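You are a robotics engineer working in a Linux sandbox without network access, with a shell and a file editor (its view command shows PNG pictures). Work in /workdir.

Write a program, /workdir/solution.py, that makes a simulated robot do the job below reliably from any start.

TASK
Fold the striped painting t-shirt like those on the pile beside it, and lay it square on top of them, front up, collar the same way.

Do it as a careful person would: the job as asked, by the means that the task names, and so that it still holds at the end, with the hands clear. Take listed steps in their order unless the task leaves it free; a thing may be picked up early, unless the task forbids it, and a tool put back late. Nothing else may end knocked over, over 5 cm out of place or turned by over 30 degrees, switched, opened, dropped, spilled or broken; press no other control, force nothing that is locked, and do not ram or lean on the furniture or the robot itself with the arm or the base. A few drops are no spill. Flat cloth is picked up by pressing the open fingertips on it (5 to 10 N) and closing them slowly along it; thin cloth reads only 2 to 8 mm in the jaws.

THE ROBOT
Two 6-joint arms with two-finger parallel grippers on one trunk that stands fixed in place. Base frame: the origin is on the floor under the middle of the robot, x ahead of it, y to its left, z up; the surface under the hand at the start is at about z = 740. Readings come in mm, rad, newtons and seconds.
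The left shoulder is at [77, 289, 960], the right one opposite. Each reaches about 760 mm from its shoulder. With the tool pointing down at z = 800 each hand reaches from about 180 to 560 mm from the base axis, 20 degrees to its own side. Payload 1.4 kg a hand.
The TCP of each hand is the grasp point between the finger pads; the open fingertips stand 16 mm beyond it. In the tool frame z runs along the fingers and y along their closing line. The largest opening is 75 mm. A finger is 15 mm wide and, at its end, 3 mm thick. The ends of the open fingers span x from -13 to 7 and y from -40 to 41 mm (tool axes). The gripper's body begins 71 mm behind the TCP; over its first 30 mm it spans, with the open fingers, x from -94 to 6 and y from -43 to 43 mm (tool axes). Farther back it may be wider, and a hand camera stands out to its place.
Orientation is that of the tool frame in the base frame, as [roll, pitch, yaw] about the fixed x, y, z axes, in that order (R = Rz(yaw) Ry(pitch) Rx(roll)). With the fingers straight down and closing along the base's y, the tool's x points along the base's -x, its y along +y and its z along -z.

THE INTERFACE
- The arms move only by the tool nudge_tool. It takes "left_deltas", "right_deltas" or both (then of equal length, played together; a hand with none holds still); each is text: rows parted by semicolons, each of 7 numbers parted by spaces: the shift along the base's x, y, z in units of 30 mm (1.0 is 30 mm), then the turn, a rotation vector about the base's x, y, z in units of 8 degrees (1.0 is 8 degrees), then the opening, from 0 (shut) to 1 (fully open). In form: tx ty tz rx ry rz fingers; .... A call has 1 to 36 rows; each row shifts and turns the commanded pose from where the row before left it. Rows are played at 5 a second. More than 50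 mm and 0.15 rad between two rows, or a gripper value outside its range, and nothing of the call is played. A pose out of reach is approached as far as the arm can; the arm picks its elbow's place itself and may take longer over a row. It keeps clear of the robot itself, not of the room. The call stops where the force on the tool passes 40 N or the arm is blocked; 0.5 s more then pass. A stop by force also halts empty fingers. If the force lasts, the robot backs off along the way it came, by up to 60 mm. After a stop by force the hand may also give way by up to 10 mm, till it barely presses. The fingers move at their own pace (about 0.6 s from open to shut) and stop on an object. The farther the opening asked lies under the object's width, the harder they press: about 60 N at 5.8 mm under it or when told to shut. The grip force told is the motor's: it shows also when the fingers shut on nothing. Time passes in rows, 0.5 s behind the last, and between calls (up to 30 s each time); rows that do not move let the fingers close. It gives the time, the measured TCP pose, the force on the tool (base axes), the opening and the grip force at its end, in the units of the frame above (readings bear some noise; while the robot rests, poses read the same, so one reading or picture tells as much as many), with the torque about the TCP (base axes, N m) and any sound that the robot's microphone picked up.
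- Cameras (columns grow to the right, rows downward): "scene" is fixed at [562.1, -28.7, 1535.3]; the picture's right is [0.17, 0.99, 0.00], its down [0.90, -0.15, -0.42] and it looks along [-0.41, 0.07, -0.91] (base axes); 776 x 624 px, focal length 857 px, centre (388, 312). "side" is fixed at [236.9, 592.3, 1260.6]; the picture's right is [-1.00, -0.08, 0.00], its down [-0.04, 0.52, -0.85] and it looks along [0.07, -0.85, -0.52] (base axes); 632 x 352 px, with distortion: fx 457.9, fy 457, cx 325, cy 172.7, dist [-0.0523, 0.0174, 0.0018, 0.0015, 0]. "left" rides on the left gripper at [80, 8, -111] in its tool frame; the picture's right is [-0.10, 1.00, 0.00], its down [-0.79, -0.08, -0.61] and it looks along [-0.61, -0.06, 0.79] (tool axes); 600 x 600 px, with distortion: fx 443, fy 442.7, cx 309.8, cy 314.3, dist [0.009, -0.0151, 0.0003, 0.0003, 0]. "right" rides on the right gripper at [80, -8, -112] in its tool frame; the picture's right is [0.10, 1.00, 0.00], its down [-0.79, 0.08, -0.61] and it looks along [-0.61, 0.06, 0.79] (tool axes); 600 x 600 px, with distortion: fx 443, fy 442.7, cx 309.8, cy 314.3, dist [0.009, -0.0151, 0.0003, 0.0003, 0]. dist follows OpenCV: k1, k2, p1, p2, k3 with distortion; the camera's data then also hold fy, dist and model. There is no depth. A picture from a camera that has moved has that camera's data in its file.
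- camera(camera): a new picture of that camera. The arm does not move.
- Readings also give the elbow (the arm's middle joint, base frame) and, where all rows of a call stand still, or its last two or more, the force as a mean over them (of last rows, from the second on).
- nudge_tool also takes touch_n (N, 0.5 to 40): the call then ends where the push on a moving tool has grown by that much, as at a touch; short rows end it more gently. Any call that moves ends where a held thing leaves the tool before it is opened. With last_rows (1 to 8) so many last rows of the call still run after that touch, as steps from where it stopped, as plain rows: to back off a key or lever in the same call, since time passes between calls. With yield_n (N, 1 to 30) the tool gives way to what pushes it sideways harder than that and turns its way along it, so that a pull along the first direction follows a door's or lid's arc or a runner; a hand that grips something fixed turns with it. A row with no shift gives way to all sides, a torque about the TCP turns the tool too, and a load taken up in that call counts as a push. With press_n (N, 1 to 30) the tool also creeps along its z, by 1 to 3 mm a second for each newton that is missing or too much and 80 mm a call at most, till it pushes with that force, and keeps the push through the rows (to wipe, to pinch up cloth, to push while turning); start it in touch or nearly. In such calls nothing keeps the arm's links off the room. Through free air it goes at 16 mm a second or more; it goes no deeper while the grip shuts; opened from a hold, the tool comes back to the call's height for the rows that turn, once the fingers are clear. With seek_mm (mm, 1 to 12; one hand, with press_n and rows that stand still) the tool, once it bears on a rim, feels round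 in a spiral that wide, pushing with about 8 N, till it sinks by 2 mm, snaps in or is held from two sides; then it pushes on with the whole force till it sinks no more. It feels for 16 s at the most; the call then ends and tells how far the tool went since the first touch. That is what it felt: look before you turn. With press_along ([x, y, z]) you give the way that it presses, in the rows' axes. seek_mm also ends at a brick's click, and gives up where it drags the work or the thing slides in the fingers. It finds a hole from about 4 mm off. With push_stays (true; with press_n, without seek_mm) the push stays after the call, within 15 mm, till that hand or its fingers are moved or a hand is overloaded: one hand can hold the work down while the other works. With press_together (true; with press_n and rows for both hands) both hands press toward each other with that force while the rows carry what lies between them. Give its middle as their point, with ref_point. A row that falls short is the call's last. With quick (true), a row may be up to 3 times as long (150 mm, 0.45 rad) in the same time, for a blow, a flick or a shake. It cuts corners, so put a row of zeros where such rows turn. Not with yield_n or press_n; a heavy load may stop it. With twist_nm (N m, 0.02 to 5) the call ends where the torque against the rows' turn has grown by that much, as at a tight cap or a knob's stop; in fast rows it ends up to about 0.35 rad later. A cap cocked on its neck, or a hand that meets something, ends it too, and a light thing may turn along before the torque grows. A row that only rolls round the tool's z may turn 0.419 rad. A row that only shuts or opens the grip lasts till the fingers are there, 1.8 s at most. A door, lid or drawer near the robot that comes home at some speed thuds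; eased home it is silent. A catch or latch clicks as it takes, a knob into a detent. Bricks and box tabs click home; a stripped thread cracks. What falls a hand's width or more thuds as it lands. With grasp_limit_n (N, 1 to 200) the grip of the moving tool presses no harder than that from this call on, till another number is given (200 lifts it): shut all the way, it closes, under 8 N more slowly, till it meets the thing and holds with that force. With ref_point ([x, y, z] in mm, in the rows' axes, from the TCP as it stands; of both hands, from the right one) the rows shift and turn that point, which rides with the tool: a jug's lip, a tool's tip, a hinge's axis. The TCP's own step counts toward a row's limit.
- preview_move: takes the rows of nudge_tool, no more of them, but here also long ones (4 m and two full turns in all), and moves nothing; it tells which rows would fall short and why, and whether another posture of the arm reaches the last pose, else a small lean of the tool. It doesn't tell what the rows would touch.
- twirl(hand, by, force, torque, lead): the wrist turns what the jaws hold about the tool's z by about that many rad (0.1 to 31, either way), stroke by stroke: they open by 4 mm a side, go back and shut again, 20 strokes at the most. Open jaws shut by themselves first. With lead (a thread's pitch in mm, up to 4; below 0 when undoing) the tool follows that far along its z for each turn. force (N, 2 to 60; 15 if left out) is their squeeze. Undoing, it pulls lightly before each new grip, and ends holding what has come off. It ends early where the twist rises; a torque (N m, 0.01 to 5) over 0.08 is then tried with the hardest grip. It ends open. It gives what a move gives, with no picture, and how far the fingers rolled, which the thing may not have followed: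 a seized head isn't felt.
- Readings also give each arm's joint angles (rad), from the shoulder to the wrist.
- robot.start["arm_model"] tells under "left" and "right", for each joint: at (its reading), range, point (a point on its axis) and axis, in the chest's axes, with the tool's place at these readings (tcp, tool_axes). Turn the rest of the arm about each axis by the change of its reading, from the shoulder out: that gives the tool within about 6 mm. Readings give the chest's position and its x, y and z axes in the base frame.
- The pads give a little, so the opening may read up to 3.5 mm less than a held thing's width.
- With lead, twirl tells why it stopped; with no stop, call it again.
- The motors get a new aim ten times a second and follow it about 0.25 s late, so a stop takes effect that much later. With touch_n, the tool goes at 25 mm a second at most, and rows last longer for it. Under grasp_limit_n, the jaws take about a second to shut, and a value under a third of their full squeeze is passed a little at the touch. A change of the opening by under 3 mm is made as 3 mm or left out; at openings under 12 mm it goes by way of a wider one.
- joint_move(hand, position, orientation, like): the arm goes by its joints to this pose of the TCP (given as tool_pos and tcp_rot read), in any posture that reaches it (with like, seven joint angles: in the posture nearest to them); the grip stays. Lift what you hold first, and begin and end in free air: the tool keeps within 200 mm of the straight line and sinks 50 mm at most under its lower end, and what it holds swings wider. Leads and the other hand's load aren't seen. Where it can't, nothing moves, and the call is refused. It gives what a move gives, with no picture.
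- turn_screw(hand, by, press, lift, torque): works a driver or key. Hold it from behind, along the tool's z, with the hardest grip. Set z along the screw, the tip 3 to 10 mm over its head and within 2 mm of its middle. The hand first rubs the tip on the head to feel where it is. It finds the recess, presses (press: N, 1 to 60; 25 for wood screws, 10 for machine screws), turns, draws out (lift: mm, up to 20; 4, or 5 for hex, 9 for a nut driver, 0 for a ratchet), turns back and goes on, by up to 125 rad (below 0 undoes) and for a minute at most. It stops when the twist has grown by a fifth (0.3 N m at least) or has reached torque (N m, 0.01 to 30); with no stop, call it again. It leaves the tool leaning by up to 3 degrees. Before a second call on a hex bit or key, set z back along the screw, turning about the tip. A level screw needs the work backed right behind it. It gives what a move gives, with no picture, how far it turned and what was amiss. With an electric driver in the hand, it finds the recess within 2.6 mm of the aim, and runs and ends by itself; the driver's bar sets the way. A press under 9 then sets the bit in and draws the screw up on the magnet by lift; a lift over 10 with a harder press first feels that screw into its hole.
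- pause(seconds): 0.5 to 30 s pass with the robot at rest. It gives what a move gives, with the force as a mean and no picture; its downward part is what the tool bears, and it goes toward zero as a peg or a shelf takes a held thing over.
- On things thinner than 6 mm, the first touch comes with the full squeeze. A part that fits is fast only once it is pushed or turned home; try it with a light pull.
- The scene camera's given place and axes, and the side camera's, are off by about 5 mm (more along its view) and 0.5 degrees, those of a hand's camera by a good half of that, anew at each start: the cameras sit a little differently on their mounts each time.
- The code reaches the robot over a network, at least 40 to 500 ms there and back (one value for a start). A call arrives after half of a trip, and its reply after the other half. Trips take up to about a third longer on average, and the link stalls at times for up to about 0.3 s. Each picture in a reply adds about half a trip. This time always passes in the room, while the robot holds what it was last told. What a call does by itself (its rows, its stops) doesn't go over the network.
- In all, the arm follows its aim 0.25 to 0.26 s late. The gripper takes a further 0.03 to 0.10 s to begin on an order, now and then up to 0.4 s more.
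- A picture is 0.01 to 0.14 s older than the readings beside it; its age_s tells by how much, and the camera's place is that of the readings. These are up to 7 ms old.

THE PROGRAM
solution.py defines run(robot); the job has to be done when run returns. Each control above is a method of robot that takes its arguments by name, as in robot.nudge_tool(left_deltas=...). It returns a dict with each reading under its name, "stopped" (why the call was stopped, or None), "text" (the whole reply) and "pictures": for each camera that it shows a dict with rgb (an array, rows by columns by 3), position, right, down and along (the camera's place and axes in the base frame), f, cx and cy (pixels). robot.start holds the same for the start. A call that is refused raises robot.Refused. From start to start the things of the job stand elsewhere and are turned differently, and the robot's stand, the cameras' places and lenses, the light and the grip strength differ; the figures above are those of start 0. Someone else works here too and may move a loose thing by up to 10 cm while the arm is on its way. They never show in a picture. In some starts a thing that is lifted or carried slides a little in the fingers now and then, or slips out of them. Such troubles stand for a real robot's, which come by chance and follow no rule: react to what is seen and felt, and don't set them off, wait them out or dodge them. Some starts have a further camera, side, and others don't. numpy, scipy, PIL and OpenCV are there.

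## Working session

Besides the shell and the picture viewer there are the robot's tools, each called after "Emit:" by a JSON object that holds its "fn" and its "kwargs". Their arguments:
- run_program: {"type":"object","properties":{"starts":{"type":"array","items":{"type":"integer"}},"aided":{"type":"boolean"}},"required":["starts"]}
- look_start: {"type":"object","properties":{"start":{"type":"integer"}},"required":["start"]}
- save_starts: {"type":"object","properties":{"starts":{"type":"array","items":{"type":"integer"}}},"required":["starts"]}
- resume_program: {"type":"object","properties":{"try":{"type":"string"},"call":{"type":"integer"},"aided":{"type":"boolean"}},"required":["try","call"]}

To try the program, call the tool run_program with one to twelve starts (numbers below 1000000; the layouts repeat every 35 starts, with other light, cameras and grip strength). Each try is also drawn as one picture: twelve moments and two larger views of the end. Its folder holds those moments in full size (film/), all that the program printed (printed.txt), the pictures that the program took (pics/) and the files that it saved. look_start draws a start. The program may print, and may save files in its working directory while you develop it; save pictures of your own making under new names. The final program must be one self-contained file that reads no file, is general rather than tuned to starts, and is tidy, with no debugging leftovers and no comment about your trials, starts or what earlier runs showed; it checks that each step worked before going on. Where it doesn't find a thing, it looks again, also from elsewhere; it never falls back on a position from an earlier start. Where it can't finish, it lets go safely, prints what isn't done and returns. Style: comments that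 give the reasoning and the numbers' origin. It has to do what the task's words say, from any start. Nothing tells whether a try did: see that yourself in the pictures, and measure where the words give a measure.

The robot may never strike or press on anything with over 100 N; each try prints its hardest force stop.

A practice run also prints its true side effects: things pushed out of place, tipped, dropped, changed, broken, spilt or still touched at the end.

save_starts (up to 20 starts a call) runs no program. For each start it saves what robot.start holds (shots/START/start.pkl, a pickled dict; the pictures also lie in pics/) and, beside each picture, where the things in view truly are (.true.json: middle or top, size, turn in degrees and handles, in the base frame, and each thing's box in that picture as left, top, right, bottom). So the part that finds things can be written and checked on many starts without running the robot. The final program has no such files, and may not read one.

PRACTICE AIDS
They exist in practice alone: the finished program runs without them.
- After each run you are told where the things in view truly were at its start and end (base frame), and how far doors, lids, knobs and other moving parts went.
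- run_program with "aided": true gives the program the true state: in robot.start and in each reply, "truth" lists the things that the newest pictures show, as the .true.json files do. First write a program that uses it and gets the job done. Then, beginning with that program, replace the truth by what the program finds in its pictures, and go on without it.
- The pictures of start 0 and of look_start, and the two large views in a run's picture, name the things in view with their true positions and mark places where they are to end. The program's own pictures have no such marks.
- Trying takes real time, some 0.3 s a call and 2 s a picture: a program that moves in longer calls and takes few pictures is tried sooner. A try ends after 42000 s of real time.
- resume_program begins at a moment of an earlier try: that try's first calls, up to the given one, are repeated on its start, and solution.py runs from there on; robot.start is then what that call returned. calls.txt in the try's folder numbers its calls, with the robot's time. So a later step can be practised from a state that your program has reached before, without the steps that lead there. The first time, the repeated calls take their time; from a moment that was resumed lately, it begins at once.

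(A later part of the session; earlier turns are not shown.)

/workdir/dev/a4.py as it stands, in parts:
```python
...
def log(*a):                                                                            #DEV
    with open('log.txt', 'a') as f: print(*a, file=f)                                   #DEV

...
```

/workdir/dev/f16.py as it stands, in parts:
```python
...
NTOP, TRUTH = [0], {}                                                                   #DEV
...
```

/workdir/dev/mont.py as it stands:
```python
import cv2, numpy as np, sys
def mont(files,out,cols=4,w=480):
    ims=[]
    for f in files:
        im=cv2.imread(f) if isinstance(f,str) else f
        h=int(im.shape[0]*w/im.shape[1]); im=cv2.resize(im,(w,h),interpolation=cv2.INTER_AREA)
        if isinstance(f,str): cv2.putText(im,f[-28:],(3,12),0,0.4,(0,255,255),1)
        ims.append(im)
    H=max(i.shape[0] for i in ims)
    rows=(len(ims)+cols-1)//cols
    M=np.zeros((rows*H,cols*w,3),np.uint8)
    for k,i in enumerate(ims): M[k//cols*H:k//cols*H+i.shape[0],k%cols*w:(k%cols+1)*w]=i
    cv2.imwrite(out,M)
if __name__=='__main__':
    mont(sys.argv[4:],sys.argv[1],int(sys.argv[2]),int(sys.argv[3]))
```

```bash
cd /workdir; for s in 505 237 501; do echo == $s; awk '/S4 length/,/RESULT/' runs/031_start$s/log.txt | cut -c1-260; done; cd runs; python3 ../dev/mont.py /tmp/a.png 3 600 031_start505/pics/142_right.png 031_start505/pics/144_right.png 031_start505/pics/146_right.png $(ls 031_start237/pics/*_right.png | tail -9 | head -6)
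```

```text
== 505
    S4 length 392 span 143 aside 3 skew -7.0
.. pull slack/stand/table/gap [  8. 117.  94.  15.] spare 0 of 13 end [ 355. -157.  933.  -56.   55.   -5.  496. -181.  927.   31.   17.   -5.]
[pull] rows 13 t=175.6 real 130  
     off [-0.1  4.  -0.6 -3.5  4.4 -2.9] F [3.0, -2.6, 1.1] [4.7, 2.1, 2.2] w [3.2 2.8]
    TRUTH hem  low [ 430. -170.  750.] [-14.] [0]
    TRUTH hem t up [ 422. -179.  771.] [-12.] [0]
    TRUTH hem hirt [438. -55. 810.] [ 433.  153.  757.  476.  115.  747.  357. -124.  871.  454. -117.  874.] [ 420. -196.  921.] [952.]
    HEM end 329 expected 326 swing 0 beside -1.00
.. drag slack/stand/table/gap [  8. 127. 194.  76.] spare 0 of 9 end [ 324. -320. 1040.  -64.   62.   -1.  465. -344. 1034.   31.   33.    0.]
[drag] rows 9 t=178.5 real 108  
     off [ 1.4  4.9 -2.2 -3.1  0.9 -6.3] F [-4.6, 12.4, -6.5] [3.5, -0.9, 1.3] w [3.2 2.8]
.. S4 slack/stand/table/gap [ 16.  80. 124.  15.] spare 0 of 17 end [ 366. -107.  821.  -18.   25.  -35.  505. -141.  819.   27.    8.  -25.]
[S4] rows 17 t=183.0 real 179  
     off [ 4.4 -1.5  4.  -3.7 -3.2  0.8] F [0.9, -0.1, 1.2] [2.4, 1.8, 0.6] w [3.  2.8]
.. release slack/stand/table/gap [  8.  80. 123.  16.] spare 0 of 6 end [ 373.  -73.  891.  -18.   25.  -35.  511. -107.  889.   27.    7.  -25.]
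[release] rows 6 t=185.2 real 81  
     off [-0.5 -1.3 -2.6  0.2 -2.5  0.2] F [-2.4, 1.9, -3.9] [-10.0, -7.1, -2.5] w [28.  27.8]
.. aside slack/stand/table/gap [  8. 149. 208.  19.] spare 0 of 8 end [ 360.  240. 1000.  -45.    1.    1.  511. -107.  889.   27.    7.  -25.]
[aside] rows 8 t=187.8 real 22  
     off [ 0.4 -1.7 -4.3 -0.3 -2.3  1.4] F [5.0, -2.2, -0.2] [-7.9, -5.4, -3.1] w [28.  27.8]
.. see pile slack/stand/table/gap [  7. 234. 226. 142.] spare 0 of 10 end [ 360.  240. 1000.  -45.    1.    1.  400. -129. 1045.   96.  -11.  -15.]
[see pile] rows 10 t=190.6 real 8  
     off [ 0.3 -1.5 -4.1 -1.2 -1.4 -2.2] F [1.2, -2.0, -0.5] [3.4, 3.6, 2.4] w [28.  74.8]
.. see pile slack/stand/table/gap [  8. 234. 337. 179.] spare 0 of 3 end [ 360.  240. 1000.  -45.    1.    1.  400. -204. 1045.   94.  -16.  -12.]
[see pile] rows 3 t=192.3 real 3  
     off [-0.2 -1.7 -3.5 -0.5  1.  -1.7] F [-2.5, 1.1, -3.4] [3.3, 3.7, 3.7] w [28.  74.8]
.. see pile slack/stand/table/gap [  8. 234. 337. 256.] spare 0 of 2 end [ 360.  240. 1000.  -45.    1.    1.  400. -279. 1045.   92.  -19.   -8.]
[see pile] rows 2 t=193.7 real 4  
     off [-0.4 -1.8 -3.4 -0.7  0.5 -1.1] F [-2.6, -0.2, -2.5] [5.3, 3.9, 4.4] w [28.  74.8]
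    TRUTH done  low [ 430. -170.  750.] [-14.] [0]
    TRUTH done t up [ 421. -179.  771.] [-12.] [0]
    TRUTH done hirt [ 426. -171.  795.] [ 404.  -66.  793.  474.  -82.  795.  387. -148.  811.  404. -114.  789.] [ 442. -150.  817.] [846.]
    RESULT [ 6.9 -6.6] [-4.7  5.4]
== 237
    S4 length 400 span 143 aside -1 skew -7.0
.. pull slack/stand/table/gap [  8. 119.  93.  15.] spare 0 of 13 end [ 354. -161.  933.  -56.   55.   -5.  494. -185.  927.   31.   17.   -5.]
[pull] rows 13 t=159.9 real 134  
     off [-0.5  4.7 -2.  -3.7  1.7 -3.5] F [2.5, -2.6, 0.1] [8.4, 3.5, 1.8] w [2.9 2.2]
    TRUTH hem  low [ 432. -165.  750.] [-12.] [0]
    TRUTH hem t up [ 422. -176.  771.] [-11.] [0]
    TRUTH hem hirt [442. -51. 807.] [ 449.  149.  763.  500.  134.  752.  366. -126.  862.  461. -126.  866.] [ 416. -185.  931.] [950.]
    HEM end 349 expected 335 swing -9 beside -1.00
.. drag slack/stand/table/gap [  8. 130. 195.  68.] spare 0 of 10 end [ 321. -336. 1042.  -64.   67.   -1.  462. -357. 1032.   31.   33.    0.]
[drag] rows 10 t=162.9 real 151  
     off [ 2.4  5.9 -4.7 -1.9  0.9 -6.2] F [-1.1, 4.8, -1.1] [-1.6, 0.7, -2.5] w [2.9 2.2]
.. S4 slack/stand/table/gap [ 13.  79. 124.  15.] spare 0 of 17 end [ 364. -109.  821.  -17.   25.  -35.  502. -147.  819.   26.    7.  -25.]
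[S4] rows 17 t=167.1 real 178  
     off [ 2.8 -2.1  4.1 -2.2 -2.3  0.5] F [-2.5, 1.4, 2.7] [-9.6, -6.0, 0.4] w [2.9 2.2]
.. release slack/stand/table/gap [  8.  79. 123.  16.] spare 0 of 6 end [ 371.  -75.  891.  -17.   25.  -35.  509. -112.  889.   26.    6.  -25.]
[release] rows 6 t=169.1 real 78  
     off [-0.1  0.3 -5.8 -2.8 -1.6 -3.9] F [-3.7, 1.7, -2.8] [-10.5, -7.4, -2.8] w [27.7 28.1]
.. aside slack/stand/table/gap [  8. 148. 208.  16.] spare 0 of 8 end [ 360.  240. 1000.  -45.    0.    0.  509. -112.  889.   26.    6.  -25.]
[aside] rows 8 t=171.4 real 22  
     off [ 0.3 -0.4 -3.3 -2.  -1.4 -2.1] F [3.6, -2.3, 1.7] [-2.9, -3.1, -1.3] w [27.7 28.1]
.. see pile slack/stand/table/gap [  7. 238. 226. 134.] spare 0 of 10 end [ 360.  240. 1000.  -45.    0.    0.  400. -132. 1045.   96.  -12.  -16.]
[see pile] rows 10 t=174.2 real 7  
     off [ 0.1 -0.3 -3.  -0.2 -0.5 -2. ] F [0.4, -0.1, -0.7] [1.4, 0.1, 1.7] w [27.7 74.9]
.. see pile slack/stand/table/gap [  8. 238. 337. 171.] spare 0 of 3 end [ 360.  240. 1000.  -45.    0.    0.  400. -207. 1045.   94.  -16.  -13.]
[see pile] rows 3 t=175.6 real 3  
     off [ 0.1 -0.4 -2.9 -1.   1.2 -2.7] F [-0.6, 0.1, -0.7] [1.1, 1.6, 0.6] w [27.7 74.9]
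.. see pile slack/stand/table/gap [  8. 238. 337. 250.] spare 0 of 2 end [ 360.  240. 1000.  -45.    0.    0.  400. -282. 1045.   93.  -19.   -9.]
[see pile] rows 2 t=176.8 real 3  
     off [ 0.2 -0.8 -2.9 -0.6  0.1 -1.9] F [-0.4, 0.0, -0.2] [5.6, 4.0, 3.5] w [27.7 74.9]
    TRUTH done  low [ 432. -165.  750.] [-12.] [0]
    TRUTH done t up [ 422. -176.  771.] [-11.] [0]
    TRUTH done hirt [ 424. -184.  795.] [ 425.  -91.  792.  480.  -98.  789.  381. -149.  802.  380. -126.  791.] [ 432. -142.  829.] [838.]
    RESULT [ 6.8 -8.9] [-18.3   2.1]
== 501
    S4 length 402 span 142 aside -0 skew -4.9
.. pull slack/stand/table/gap [  8. 121.  97.  16.] spare 0 of 13 end [ 361. -168.  932.  -54.   55.   -5.  501. -189.  928.   33.   17.   -5.]
[pull] rows 13 t=185.4 real 135  
     off [ 0.1  5.  -3.1 -3.7  4.  -2.3] F [0.2, 1.7, 1.6] [10.2, 2.7, 2.5] w [3.  2.5]
    TRUTH hem  low [ 440. -173.  750.] [-12.] [0]
    TRUTH hem t up [ 428. -184.  771.] [-10.] [0]
    TRUTH hem hirt [441. -58. 808.] [ 416.  145.  767.  478.  125.  752.  360. -131.  868.  451. -122.  872.] [ 426. -202.  919.] [939.]
    HEM end 337 expected 338 swing -0 beside -1.00
.. drag slack/stand/table/gap [  8. 131. 193.  45.] spare 0 of 10 end [ 332. -345. 1039.  -63.   69.   -1.  472. -366. 1035.   33.   33.    0.]
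[drag] rows 10 t=188.8 real 113  
     off [ 6.4  5.8 -3.8 -3.4  1.3  0.2] F [-1.1, 8.4, -0.6] [6.6, -1.7, 4.0] w [2.8 2.5]
.. S4 slack/stand/table/gap [ 12.  82. 128.  15.] spare 0 of 17 end [ 370. -119.  820.  -17.   23.  -32.  509. -148.  820.   28.    8.  -27.]
[S4] rows 17 t=193.4 real 167  
     off [ 3.4 -1.6  3.6 -1.6 -1.7  2.2] F [1.6, -2.0, 0.4] [-10.1, -6.8, -0.1] w [2.8 2.5]
.. release slack/stand/table/gap [  8.  82. 127.  15.] spare 0 of 6 end [ 375.  -85.  890.  -16.   24.  -33.  514. -113.  890.   29.    8.  -27.]
[release] rows 6 t=195.8 real 83  
     off [-3.2  0.1 -5.6 -0.8 -0.9 -7. ] F [-0.4, 0.7, -1.7] [8.1, 5.0, 0.4] w [27.8 27.5]
.. aside slack/stand/table/gap [  8. 149. 206.  16.] spare 0 of 8 end [ 360.  240. 1000.  -45.    0.   -0.  514. -113.  890.   29.    8.  -27.]
[aside] rows 8 t=198.7 real 22  
     off [-0.6 -4.5 -1.7 -1.1 -2.1 -5.6] F [4.8, -1.8, 1.5] [-1.7, -1.7, -1.0] w [27.8 27.5]
.. see pile slack/stand/table/gap [  7. 238. 226. 165.] spare 0 of 10 end [ 360.  240. 1000.  -45.    0.   -0.  400. -138. 1045.   95.   -9.  -16.]
[see pile] rows 10 t=201.6 real 8  
     off [-0.3 -3.2 -1.6  2.1 -0.2 -1.7] F [0.2, -0.7, -0.5] [1.0, 0.8, -0.6] w [27.8 75. ]
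.. see pile slack/stand/table/gap [  8. 238. 337. 194.] spare 0 of 3 end [ 360.  240. 1000.  -45.    0.   -0.  400. -213. 1045.   94.  -16.  -14.]
[see pile] rows 3 t=203.6 real 4  
     off [-0.3 -3.2 -1.5 -0.3 -0.5 -1.9] F [0.8, -1.2, -0.5] [4.5, 2.6, 1.9] w [27.8 75. ]
.. see pile slack/stand/table/gap [  8. 238. 337. 269.] spare 0 of 2 end [ 360.  240. 1000.  -45.    0.   -0.  400. -288. 1045.   92.  -19.  -10.]
[see pile] rows 2 t=205.4 real 3  
     off [-0.3 -3.2 -1.5 -1.7 -0.5 -0.7] F [-0.5, -1.1, -1.2] [-2.5, -0.6, -2.3] w [27.8 75. ]
    TRUTH done  low [ 440. -173.  750.] [-12.] [0]
    TRUTH done t up [ 428. -184.  771.] [-10.] [0]
    TRUTH done hirt [ 428. -194.  794.] [ 421. -108.  797.  459. -114.  790.  374. -155.  807.  380. -127.  795.] [446. -83. 783.] [819.]
    RESULT [-1.  -5.9] [3.  0.2]
```

View /tmp/a.png

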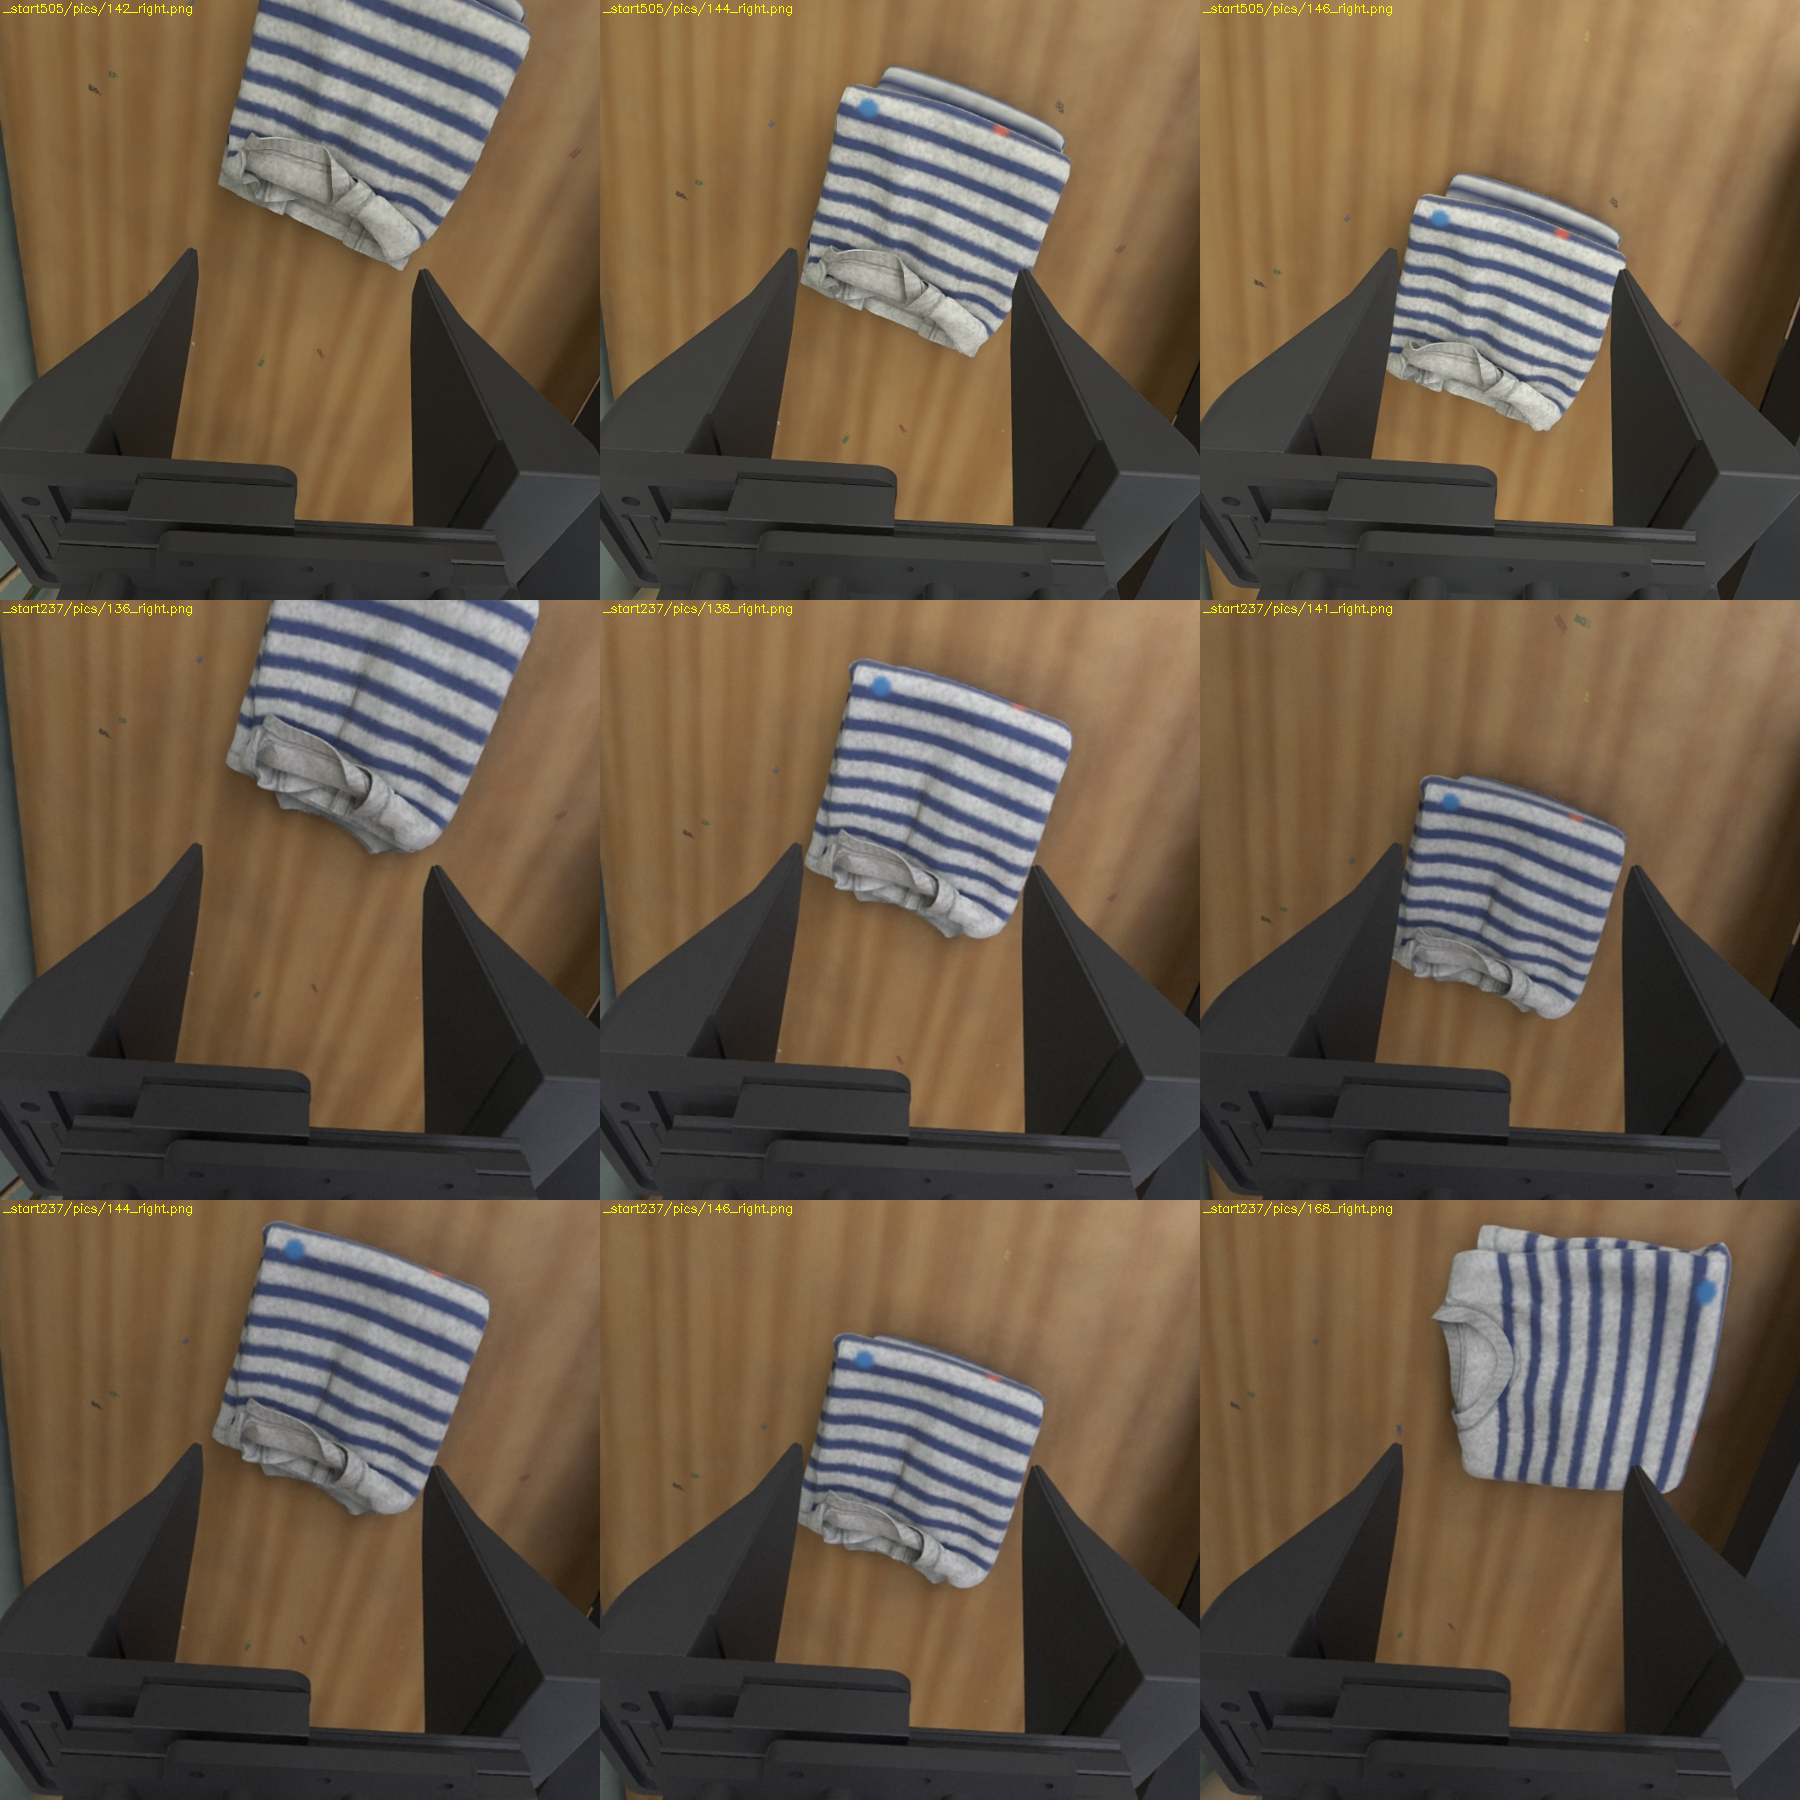

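```bash
cd /workdir; ls dev | tr '\n' ' '; echo; cat dev/h18.py; python3 dev/h18.py 'runs/031_*' 'runs/030_*' 'runs/029_*'; cat dev/build4.sh; sed -n 128,150p runs/031_start505/calls.txt | cut -c1-150
```

```text
a3.py a3_012.py a3_013.py a3_014.py a3_015.py a3_016.py a4.py a4_023.py a4_024.py an2.py an3.py an4.py an5.py an6.py an7.py an8.py an9.py b2.py base.py blank.png build.sh build3.sh build4.sh crop.py dry.py dry3.py e1.py e2.py e3.py e4.py e5.py e6.py e7.py e8.py e9.py endpic.py endpic2.py f1.py f10.py f11.py f12.py f13.py f14.py f15.py f16.py f2.py f3.py f4.py f5.py f6.py f7.py f8.py f9.py final_v1.py fitcol.py fitcol2.py fitk.py g1.py g2.py g3.py h10.py h11.py h12.py h13.py h14.py h15.py h16.py h17.py h18.py h19.py h2.py h20.py h21.py h3.py h4.py h5.py h6.py h7.py h8.py h9.py handerr.py handerr2.py k2.py kin.py ld.py m1.png m2.png mont.py ortho.py picat.py reach.py s3.py s3_012.py s3_013.py s3_014.py s3_015.py s3_016.py s4.py strip.py survey.py tpl.png tv3.py x1.py zreg.py 
import glob,re,numpy as np,sys
num=lambda s:[float(x) for x in re.findall(r'-?\d+\.?\d*',s)]
np.set_printoptions(suppress=True,precision=1,linewidth=250)
rows=[];names=[]
for d in sorted(sum([glob.glob(p) for p in sys.argv[1:]],[]),key=lambda d:(d[-3:],d)):
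    try:
        L=open(d+'/log.txt').read().split('\n')
        k=[i for i,l in enumerate(L) if l.startswith('    S4 length')][-1]
        last=lambda key:[l for l in L[:k] if l.startswith(key)][-1]
        nxt=lambda key:[l for l in L[k:] if l.startswith(key)][0]
        s4=num(L[k].replace('S4','')); g=num(last('    GRIP')); off=num(last('    OFF')); p=num(last('    pinch')); pile=np.array(num(last('    PILE'))[:5])
        h=num(nxt('    HEM')); res=num(nxt('    RESULT')); up=num(nxt('    TRUTH done t up')); sh=np.array(num(nxt('    TRUTH done hirt')))
        a=np.radians(up[3]+89); ax=np.array([[np.cos(a),np.sin(a)],[-np.sin(a),np.cos(a)]])
        rel=lambda q:ax@(np.array(q[:2])-up[:2])
        hem=(rel(sh[3:6])+rel(sh[6:9]))/2
        wid=num(last('    SHAPE').split('widths')[1])
        row=[g[0],g[1],s4[0],s4[1],s4[2],s4[3],h[0]-h[1],h[2],*off,p[8],pile[0],*rel(pile),pile[2]-up[3]-89,np.mean(wid[1:4]),*rel(sh[:3]),*rel(sh[15:18]),*hem,*res]
        rows.append(row); names.append(d[5:8]+' '+d[-3:])
    except Exception as e: print(d,'skip',repr(e))
cols='wL wR len span aside skew late swing oX oY oA pitR pileX seenA seenB seenR wid cA cB nA nB hA hB back right front left'.split()
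R=np.array(rows); print('        '+' '.join('%5s'%c for c in cols))
for n,r in zip(names,R): print(n,' '.join('%5.0f'%x if i>1 else '%5.1f'%x for i,x in enumerate(r)))
print('mean   ',' '.join('%5.0f'%x for x in R.mean(0))); print('std    ',' '.join('%5.1f'%x for x in R.std(0)))
C=np.corrcoef(R.T)
for j in range(17,len(cols)):
    print(cols[j],' '.join('%s %.2f'%(cols[i],C[i,j]) for i in np.argsort(-abs(C[:17,j]))[:5]))
np.savez('/tmp/h18.npz',R=R,cols=cols,names=names)
runs/029_start184 skip IndexError('list index out of range')
runs/029_start229 skip IndexError('list index out of range')
runs/029_start238 skip IndexError('list index out of range')
runs/029_start241 skip IndexError('list index out of range')
runs/029_start287 skip IndexError('list index out of range')
runs/029_start302 skip IndexError('list index out of range')
runs/029_start316 skip IndexError('list index out of range')
runs/029_start320 skip IndexError('list index out of range')
           wL    wR   len  span aside  skew  late swing    oX    oY    oA  pitR pileX seenA seenB seenR   wid    cA    cB    nA    nB    hA    hB  back right front  left
030 184   2.2   2.6   393   146    -2   -11    21     1    -3    -2     3    25   456    -2    -6     2   177   -18     9    92    -4    74    16    -7    -5   -10    29
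031 184   3.3   3.1   398   137     2    -9    10     9    -4    13     4    23   451    -2    -4     2   178    -5     2   103    -4    88    20     2    -4     5     6
030 209   6.2   5.1   394   143     2    -4     1     3    -2    -2     1    17   429     2    -5     2   182     7    -3   113    -2    92    -2     6    -9    16     6
030 229   1.9   2.2   386   149    -9    -6    25    -6     4     3     3    22   456    -2    -7     1   169   -10     8    83    -0    95    16     0    -2   -10    26
031 229   2.2   2.6   386   144    -3    -6    16    -8     3    -7     3    22   446    -2    -6     2   170    -1    -1    97     3   104     7     6    -4    -2    16
030 233   5.3   2.5   393   150    -4     3     4     6    -1    -5     2    16   427    -3    -2     1   177    -2     2   105    -1    85    10     6    -7     3    14
030 237   3.2   2.9   395   141    -2    -6     7    -1    -1    -7     1    16   436    -5    -3     1   172    -3    -6   117    18    70   -17     5   -14     5    12
031 237   2.9   2.2   400   143    -1    -7    14    -9     0    -8     2    15   424    -5    -3     1   178    -7    -4    35    -3    86   -13     7    -9   -18     2
030 238   3.4   3.1   399   148    -1    -1   -12   -11    -8     0     4    16   422     2    -2     1   182    10    -5   119    -9    90    14     4   -14    12     4
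030 241   2.9   2.5   400   142     0    -7    -4    -4    -2     0     3    16   426    -1    -5     2   175    -1     2   104    -0    98     4     6    -3     3     4
030 287   3.6   2.7   391   150    -5    -3    10     1    -3     3     3    14   423     1    -5     2   174    -3     8   102     9    85     8     6    -5     3    17
031 287   3.8   2.7   393   153    -2     1     3     5    -5    -2     2    14   417     1    -5     2   180     4     9   109     7    92    17     6    -2     1    19
030 302   3.1   2.0   398   147    -4     5    -7   -19    -7     4     4    13   420     1    -3     2   170    12     4   113    -0   110    25     7   -12    15    11
030 316   2.3   2.3   396   144     1    -8    11   -13     2   -12     1    21   430    -5    -3     2   178    -6    -8   100    -5    86    -7     6   -15    -2     5
031 316   3.0   3.0   387   147   -10    -4    11   -14    -5     3     3    21   438    -3    -4     2   166     6    -5   106     7   104     8     6    -6     8     6
030 320   3.1   3.1   395   145     3    -6    15    -1    -7     6     2    17   415    -0     0     2   180   -11    -3    95   -20    80     9     1   -12    -9    -0
030 323   2.8   2.2   399   141     2    -3     6     8    -0   -11     2    15   427     1    -4     2   179    -5    -6   106     5    90    -3     6   -11     5     2
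031 323   4.2   2.8   396   147    -1    -5     0     7    -5    -0     1    16   430     1    -4     2   180    -3    -3   115    -1    81     7     6   -11     8     5
031 501   3.0   2.5   402   142    -0    -5    -1    -0    -2    -3     3    18   431    -3    -4     2   174   -10    -2   103     2    74     2    -1    -6     3     0
031 502   3.5   2.1   398   140     1    -3    -1   -13     4   -10     4    17   423    -1    -7     2   174   -11    -4   102    -1    74     4    -1    -9    -1     2
031 503   6.1   4.5   388   151    -3    -0    10    -8    -1    -1     2    22   435    -1    -4     2   176     5    -3   110   -11    96    -4     6   -11    14     8
031 504   3.4   2.0   403   138     2    -6    -3    -5     1     7     3    17   421     2    -6     2   176   -11     2   102     1    72     9    -0    -3     4    10
031 505   3.2   3.0   392   143     3    -7     3     0    -0   -12     2    17   426     1    -5     2   183     9    -3    33   -14   106     6     7    -7    -5     5
031 506   2.0   2.2   400   139     2   -15    17    -1     4    -6     4    22   442    -3    -7     2   174   -16    -3    80    -0    94    11    -2    -7    -9    10
mean        3     3   395   145    -1    -5     6    -3    -2    -2     3    18   431    -1    -4     2   176    -3    -1    98    -1    89     6     4    -8     2     9
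std       1.1   0.7   4.8   4.2   3.4   4.2   8.9   7.5   3.5   6.3   1.1   3.1  11.4   2.2   1.8   0.3   4.4   8.0   5.0  21.3   7.5  11.0   9.9   3.7   3.9   8.5   7.6
cA skew 0.64 late -0.53 oX -0.48 wL 0.45 wR 0.44
cB oY 0.48 span 0.40 aside -0.37 seenB -0.34 oA 0.29
nA skew 0.41 oX -0.39 late -0.38 oY 0.34 wL 0.32
nB wid -0.54 aside -0.40 seenB -0.34 wR -0.26 seenA -0.22
hA len -0.42 swing -0.30 aside -0.30 span 0.28 skew 0.22
hB oA 0.63 oY 0.59 seenA 0.43 oX -0.33 span 0.24
back skew 0.52 pitR -0.48 oA -0.41 pileX -0.40 seenB 0.38
right seenB -0.62 seenR 0.43 oY 0.32 pileX 0.31 swing 0.27
front late -0.66 wL 0.61 skew 0.59 wR 0.47 seenA 0.46
left aside -0.54 len -0.53 pileX 0.53 late 0.49 span 0.44
cd /workdir; cat dev/a4.py dev/s4.py dev/$1 > solution.py
128 204.5 s nudge_tool
129 204.8 s preview_move
130 206.0 s nudge_tool
131 206.2 s preview_move
132 207.5 s nudge_tool
133 207.8 s preview_move
134 209.1 s nudge_tool
135 209.4 s preview_move
136 212.1 s nudge_tool
137 212.4 s preview_move
138 215.1 s nudge_tool
139 215.4 s preview_move
140 217.7 s nudge_tool
141 219.0 s nudge_tool
142 221.8 s nudge_tool
143 226.1 s nudge_tool
144 231.6 s nudge_tool
145 231.8 s camera
146 233.1 s nudge_tool
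147 233.2 s camera
148 236.8 s nudge_tool
149 238.0 s nudge_tool
150 239.2 s nudge_tool
```

```bash
cd /workdir; ls runs | sed 's/_start.*//' | sort | uniq -c | tr '\n' ' '; ls runs/*/top*_done.png | wc -l; cat dev/strip.py; cat dev/dry3.py | head -80
```

```text
      1 003       1 004       1 005       3 006       6 007       3 008      12 009      12 010      12 011      12 012      12 013      12 014      12 015      12 016      12 017      12 018      12 019      12 020      12 021      12 022      12 023      12 024      10 025       8 026       8 027      12 028       8 029      12 030      12 031 221
"""strip.py fN.py OUT : the tidy program, without the #DEV lines and the tags"""
import sys,re
s=''.join(open('/workdir/dev/'+f).read() for f in ('a4.py','s4.py',sys.argv[1]))
s='\n'.join(l for l in s.split('\n') if not l.rstrip().endswith('#DEV'))
s=re.sub(r",\s*tag='[^']*'",'',s)
s=re.sub(r'\n{4,}','\n\n\n',s).rstrip()+'\n'
open(sys.argv[2],'w').write(s)
"""Kinematic dry run of solution.py (v3): no cloth, perfect arms."""
import sys,os,pickle,json,glob,time,numpy as np
sys.path.insert(0,'/workdir/dev'); from tv3 import truth
from scipy.spatial.transform import Rotation as Rot
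PY={}
for sid in map(int,sys.argv[1].split(',')):
    os.makedirs(f'/tmp/dry/start{sid}',exist_ok=True); os.chdir(f'/tmp/dry/start{sid}')
    if os.path.exists('log.txt'): os.remove('log.txt')
    tp,pile=truth(sid)
    ns={'DRY':True,'TRUE':tp,'PILE0':pile['centre'] if pile else [380,-475]}; exec(open('/workdir/solution.py').read(),ns); ns['savetop']=lambda *a,**k:None
    class R:
        Refused=KeyError
        def __init__(s): s.start=pickle.load(open(f'/workdir/shots/{sid%35}/start.pkl','rb')); s.r=dict(s.start)
        def nudge_tool(s,**k):
            for h in ('left','right'):
                if h+'_deltas' not in k: continue
                p=np.array(s.r[h+'_tool_pos']);Q=Rot.from_euler('xyz',s.r[h+'_tcp_rot']); rows=k[h+'_deltas'].split(';')
                for row in rows:
                    x=np.array(row.split(),float); p=p+30*x[:3];Q=Rot.from_rotvec(np.radians(8*x[3:6]))*Q
                    assert np.linalg.norm(x[:3])*30<=50 and np.linalg.norm(np.radians(8*x[3:6]))<=.15 and 0<=x[6]<=1
                s.r[h+'_tool_pos']=p;s.r[h+'_tcp_rot']=Q.as_euler('xyz');s.r[h+'_width']=max(4,75*x[6])
            s.r['time_s']+=0.2*len(rows)+0.8; s.r['text']=''; s.r['stopped']=None; return dict(s.r)
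        def preview_move(s,**k): return {'text':''}
        def camera(s,camera): s.r['time_s']+=.3; return {'pictures':s.start['pictures']}
    t=time.process_time(); r=R(); ns['run'](r); print(sid,'time',round(r.r['time_s']),'cpu',round(time.process_time()-t,1)); sys.stdout.flush(); os.system("grep -E '%s' log.txt | head -60"%(sys.argv[2] if len(sys.argv)>2 else '!!|FAILED'))
```

```bash
cd /workdir; cat > dev/h22.py <<'EOF'
"""profile of stripes along the middle of the finished stack, against the true neck"""
import glob,re,numpy as np,cv2,sys
num=lambda s:[float(x) for x in re.findall(r'-?\d+\.?\d*',s)]
np.set_printoptions(suppress=True,precision=2,linewidth=250)
out=[];ims=[]
for f in sorted(glob.glob('runs/0[12][0-9]_*/top*_done.png')+glob.glob('runs/03*/top*_done.png')):
    d=f.rsplit('/',1)[0]
    if int(d[5:8])<17: continue
    try:
        L=open(d+'/log.txt').read().split('\n')
        k=[i for i,l in enumerate(L) if l.startswith('    S4 length')][-1]
        pile=np.array(num([l for l in L[:k] if l.startswith('    PILE')][-1])[:5])
        try: sh=np.array(num([l for l in L[k:] if l.startswith('    TRUTH done hirt')][0]))
        except IndexError: sh=np.full(20,np.nan)
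    except Exception as e: continue
    im=cv2.imread(f)[::-1,::-1].astype(np.float32)
    a=np.radians(pile[2]); ax=np.array([[np.cos(a),np.sin(a)],[-np.sin(a),np.cos(a)]])
    A,B=np.meshgrid(np.arange(-140,141.),np.arange(-120,121.),indexing='ij')
    P=pile[:2]+np.dstack([A,B])@ax
    t=cv2.remap(im,np.float32(P[...,1]+720+.5),np.float32(P[...,0]-130+.5),cv2.INTER_LINEAR)
    w=(t[...,2]-t[...,0])/(t.sum(2)+1); g=np.percentile(w[60:200,60:180],80); blue=(g-w)>0.10
    neck=ax@(sh[15:17]-pile[:2])
    # per column: farthest stripe
    last=np.array([A[:,0][blue[:,j]&(A[:,0]<110)].max(initial=-140) for j in range(241)])
    mid=np.percentile(last[120-55:120+56],[10,25,50,75])
    out.append((d[5:],neck[0],sh[17],*mid)); ims.append(np.uint8(t[::-1,::-1]))
o=np.argsort([x[5] for x in out])
for i in list(o[:25])+list(o[-3:]): print(out[i][0],np.array(out[i][1:]).round())
print(len(out)); print('flipped:'); 
for x in out:
    if x[1]<75 or x[2]>808: print(x[0],np.array(x[1:]).round())
M=[]
for i in o[:24]:
    t=ims[i].copy(); cv2.putText(t,out[i][0],(3,12),0,.4,(0,255,255),1); M.append(t)
cv2.imwrite('/tmp/a.png',np.vstack([np.hstack(M[i:i+6]) for i in range(0,24,6)]))
EOF
python3 dev/h22.py
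```

```text
019_start241 [ 103.  792. -125. -120. -114.  109.]
019_start236 [ 104.  783. -113. -112. -110. -105.]
019_start256 [ 101.  787. -116. -114. -109. -108.]
019_start235 [ 106.  794. -112. -111. -109. -105.]
020_start284 [  91.  792. -112. -110. -109.  109.]
018_start222 [ 124.  772. -116. -113. -107. -102.]
017_start209 [  98.  787. -109. -108. -105.  109.]
018_start217 [ 114.  789. -106. -103.  -97.  109.]
020_start305 [ 109.  783. -110. -105.  -97.   -4.]
020_start276 [ 105.  784. -104. -100.  -96.  -90.]
018_start224 [ 109.  783. -105. -101.  -95.  -87.]
018_start214 [ 113.  782. -100.  -99.  -94.  -91.]
020_start287 [ 87. 793. -99. -95. -93. 109.]
017_start206 [ 86. 783. -84. -82. -80. -78.]
017_start184 [104. 788. -73. -70. -61. -54.]
020_start262 [114. 782. -64. -62. -58. 109.]
018_start216 [119. 780. -59. -57. -53. -50.]
019_start227 [ 67. 796. -66. -50. -45. 109.]
019_start227 [ 67. 796. -10.  -8.  12.  20.]
017_start206 [ 86. 783.  15.  16.  16.  38.]
022_start302 [ 95. 794.  23.  24.  27.  49.]
017_start209 [ 98. 787.  25.  26.  29.  49.]
023_start237 [110. 790.  27.  28.  31.  52.]
031_start506 [ 83. 787.   8.  11.  31.  35.]
031_start505 [ 31. 817.  30.  32.  33.  36.]
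020_start293 [ 94. 787. 109. 109. 109. 109.]
020_start302 [113. 789. 109. 109. 109. 109.]
019_start248 [117. 772. 109. 109. 109. 109.]
168
flipped:
019_start227 [ 67. 796. -10.  -8.  12.  20.]
019_start227 [ 67. 796. -66. -50. -45. 109.]
020_start280 [ 70. 813.  37.  38.  39.  42.]
020_start280 [ 70. 813. 109. 109. 109. 109.]
022_start233 [ 38. 837.  16.  17.  41.  44.]
031_start237 [ 40. 829.  34.  34.  35.  37.]
031_start505 [ 31. 817.  30.  32.  33.  36.]
```

View /tmp/a.png

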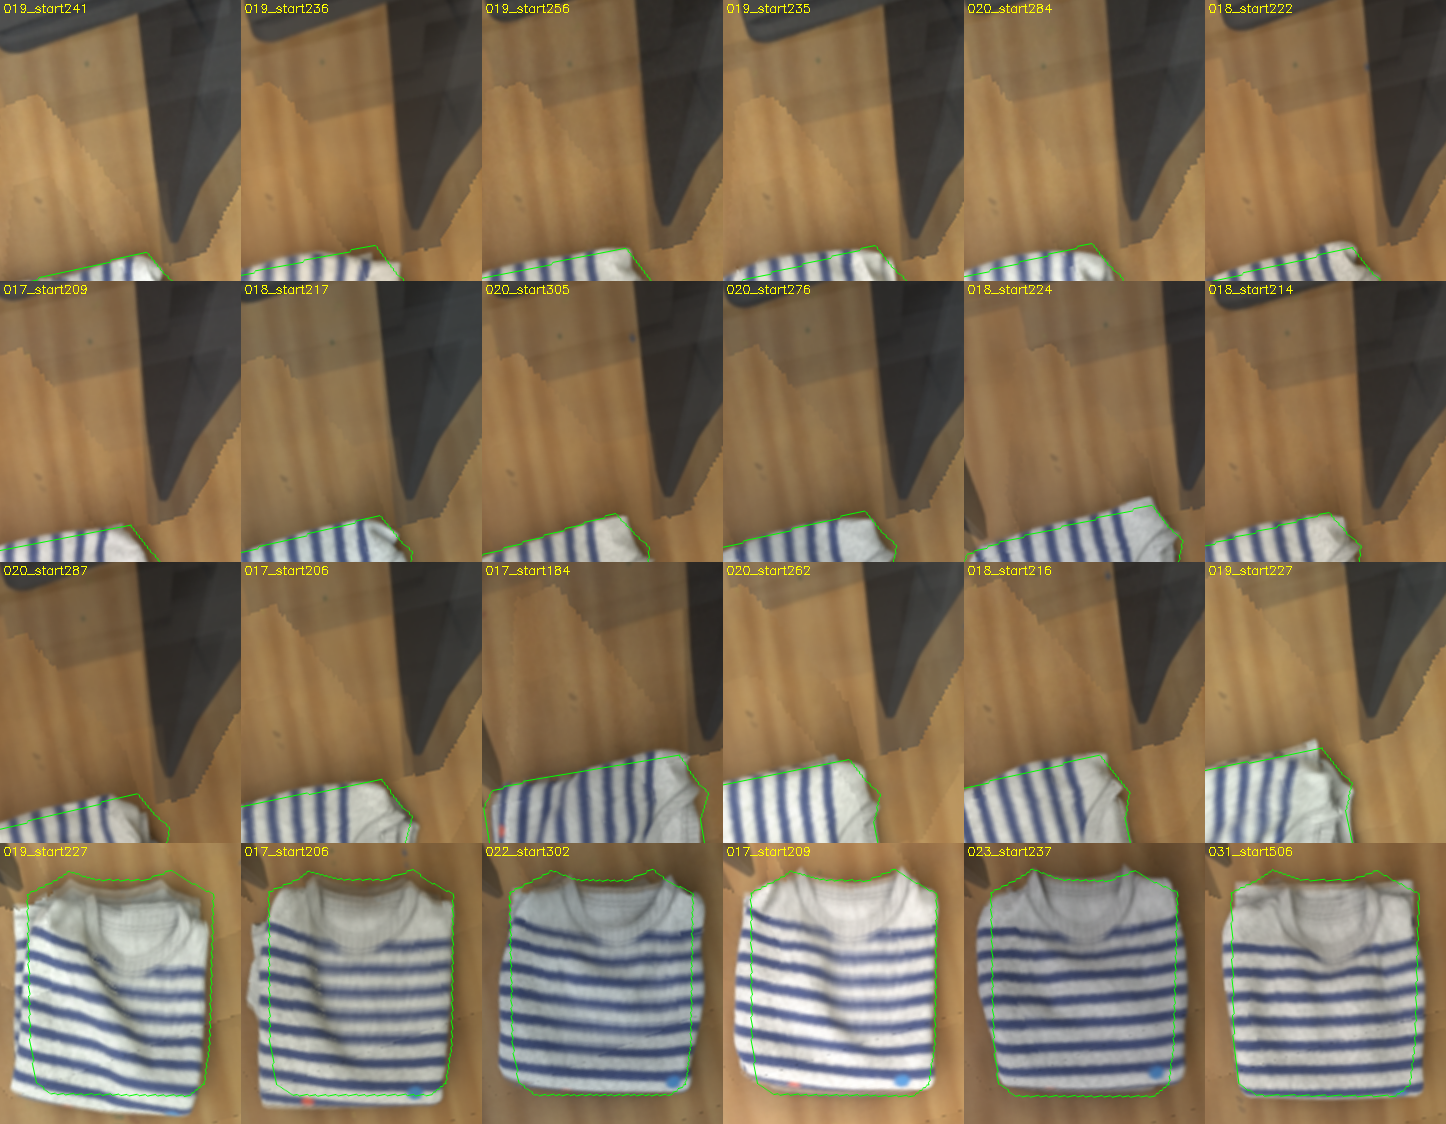

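```bash
cd /workdir; python3 - <<'EOF'
import re
s=open('dev/h22.py').read()
s=s.replace("    if int(d[5:8])<17: continue","    if int(d[5:8])<17 or f!=sorted(glob.glob(d+'/top*_done.png'))[0]: continue")
s=s.replace("mid=np.percentile(last[120-55:120+56],[10,25,50,75])","mid=np.r_[np.percentile(last[120-55:120+56],[25,50,75]),1000*np.clip(g-w,0,1)[140+42:140+85,120-55:120+56].mean(),1000*np.clip(g-w,0,1)[140-30:140+20,120-55:120+56].mean()]; mid[4]=100*mid[3]/mid[4]")
s=s.replace("o=np.argsort([x[5] for x in out])","o=np.argsort([x[7] for x in out])")
open('dev/h22.py','w').write(s)
EOF
python3 dev/h22.py
```

```text
030_start229 [ 86. 798.  13.  34.  39.   1.   1.]
031_start506 [ 83. 787.  11.  31.  35.   1.   1.]
019_start227 [ 67. 796.  -8.  12.  20.   1.   2.]
031_start237 [ 40. 829.  34.  35.  37.   2.   3.]
017_start206 [ 86. 783.  16.  16.  38.   2.   5.]
030_start184 [ 95. 784.  21.  41.  42.   4.   6.]
028_start184 [ 87. 796.  20.  41.  42.   4.   7.]
031_start505 [ 31. 817.  32.  33.  36.   4.   9.]
022_start233 [ 38. 837.  17.  41.  44.   7.  13.]
020_start280 [ 70. 813.  38.  39.  42.   8.  15.]
020_start293 [ 94. 787.  24.  43.  44.  10.  18.]
017_start188 [ 91. 796.  20.  40.  44.   9.  18.]
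019_start237 [101. 786.  24.  43.  46.  11.  20.]
017_start193 [ 95. 787.  22.  44.  46.  12.  21.]
022_start302 [ 95. 794.  24.  27.  49.  11.  21.]
028_start316 [ 96. 781.  26.  44.  44.  13.  21.]
017_start205 [ 96. 789.  23.  44.  48.  12.  25.]
017_start209 [ 98. 787.  26.  29.  49.  11.  25.]
030_start320 [ 95. 791.  22.  46.  49.  14.  25.]
023_start237 [110. 790.  28.  31.  52.  14.  26.]
031_start504 [100. 784.  13.  35.  37.  12.  26.]
028_start305 [100. 783.  37.  56.  58.  15.  27.]
018_start224 [109. 783.  33.  40.  60.  16.  27.]
031_start184 [105. 783.  35.  53.  56.  14.  27.]
028_start209 [101. 787.  35.  40.  60.  13.  27.]
020_start304 [112. 783.  49.  71.  73.  46.  90.]
018_start217 [114. 789. -65.  78.  80.  39.  94.]
028_start281 [111. 791.  52.  73.  76.  49.  95.]
120
flipped:
019_start227 [ 67. 796.  -8.  12.  20.   1.   2.]
020_start280 [ 70. 813.  38.  39.  42.   8.  15.]
022_start233 [ 38. 837.  17.  41.  44.   7.  13.]
031_start237 [ 40. 829.  34.  35.  37.   2.   3.]
031_start505 [ 31. 817.  32.  33.  36.   4.   9.]
```

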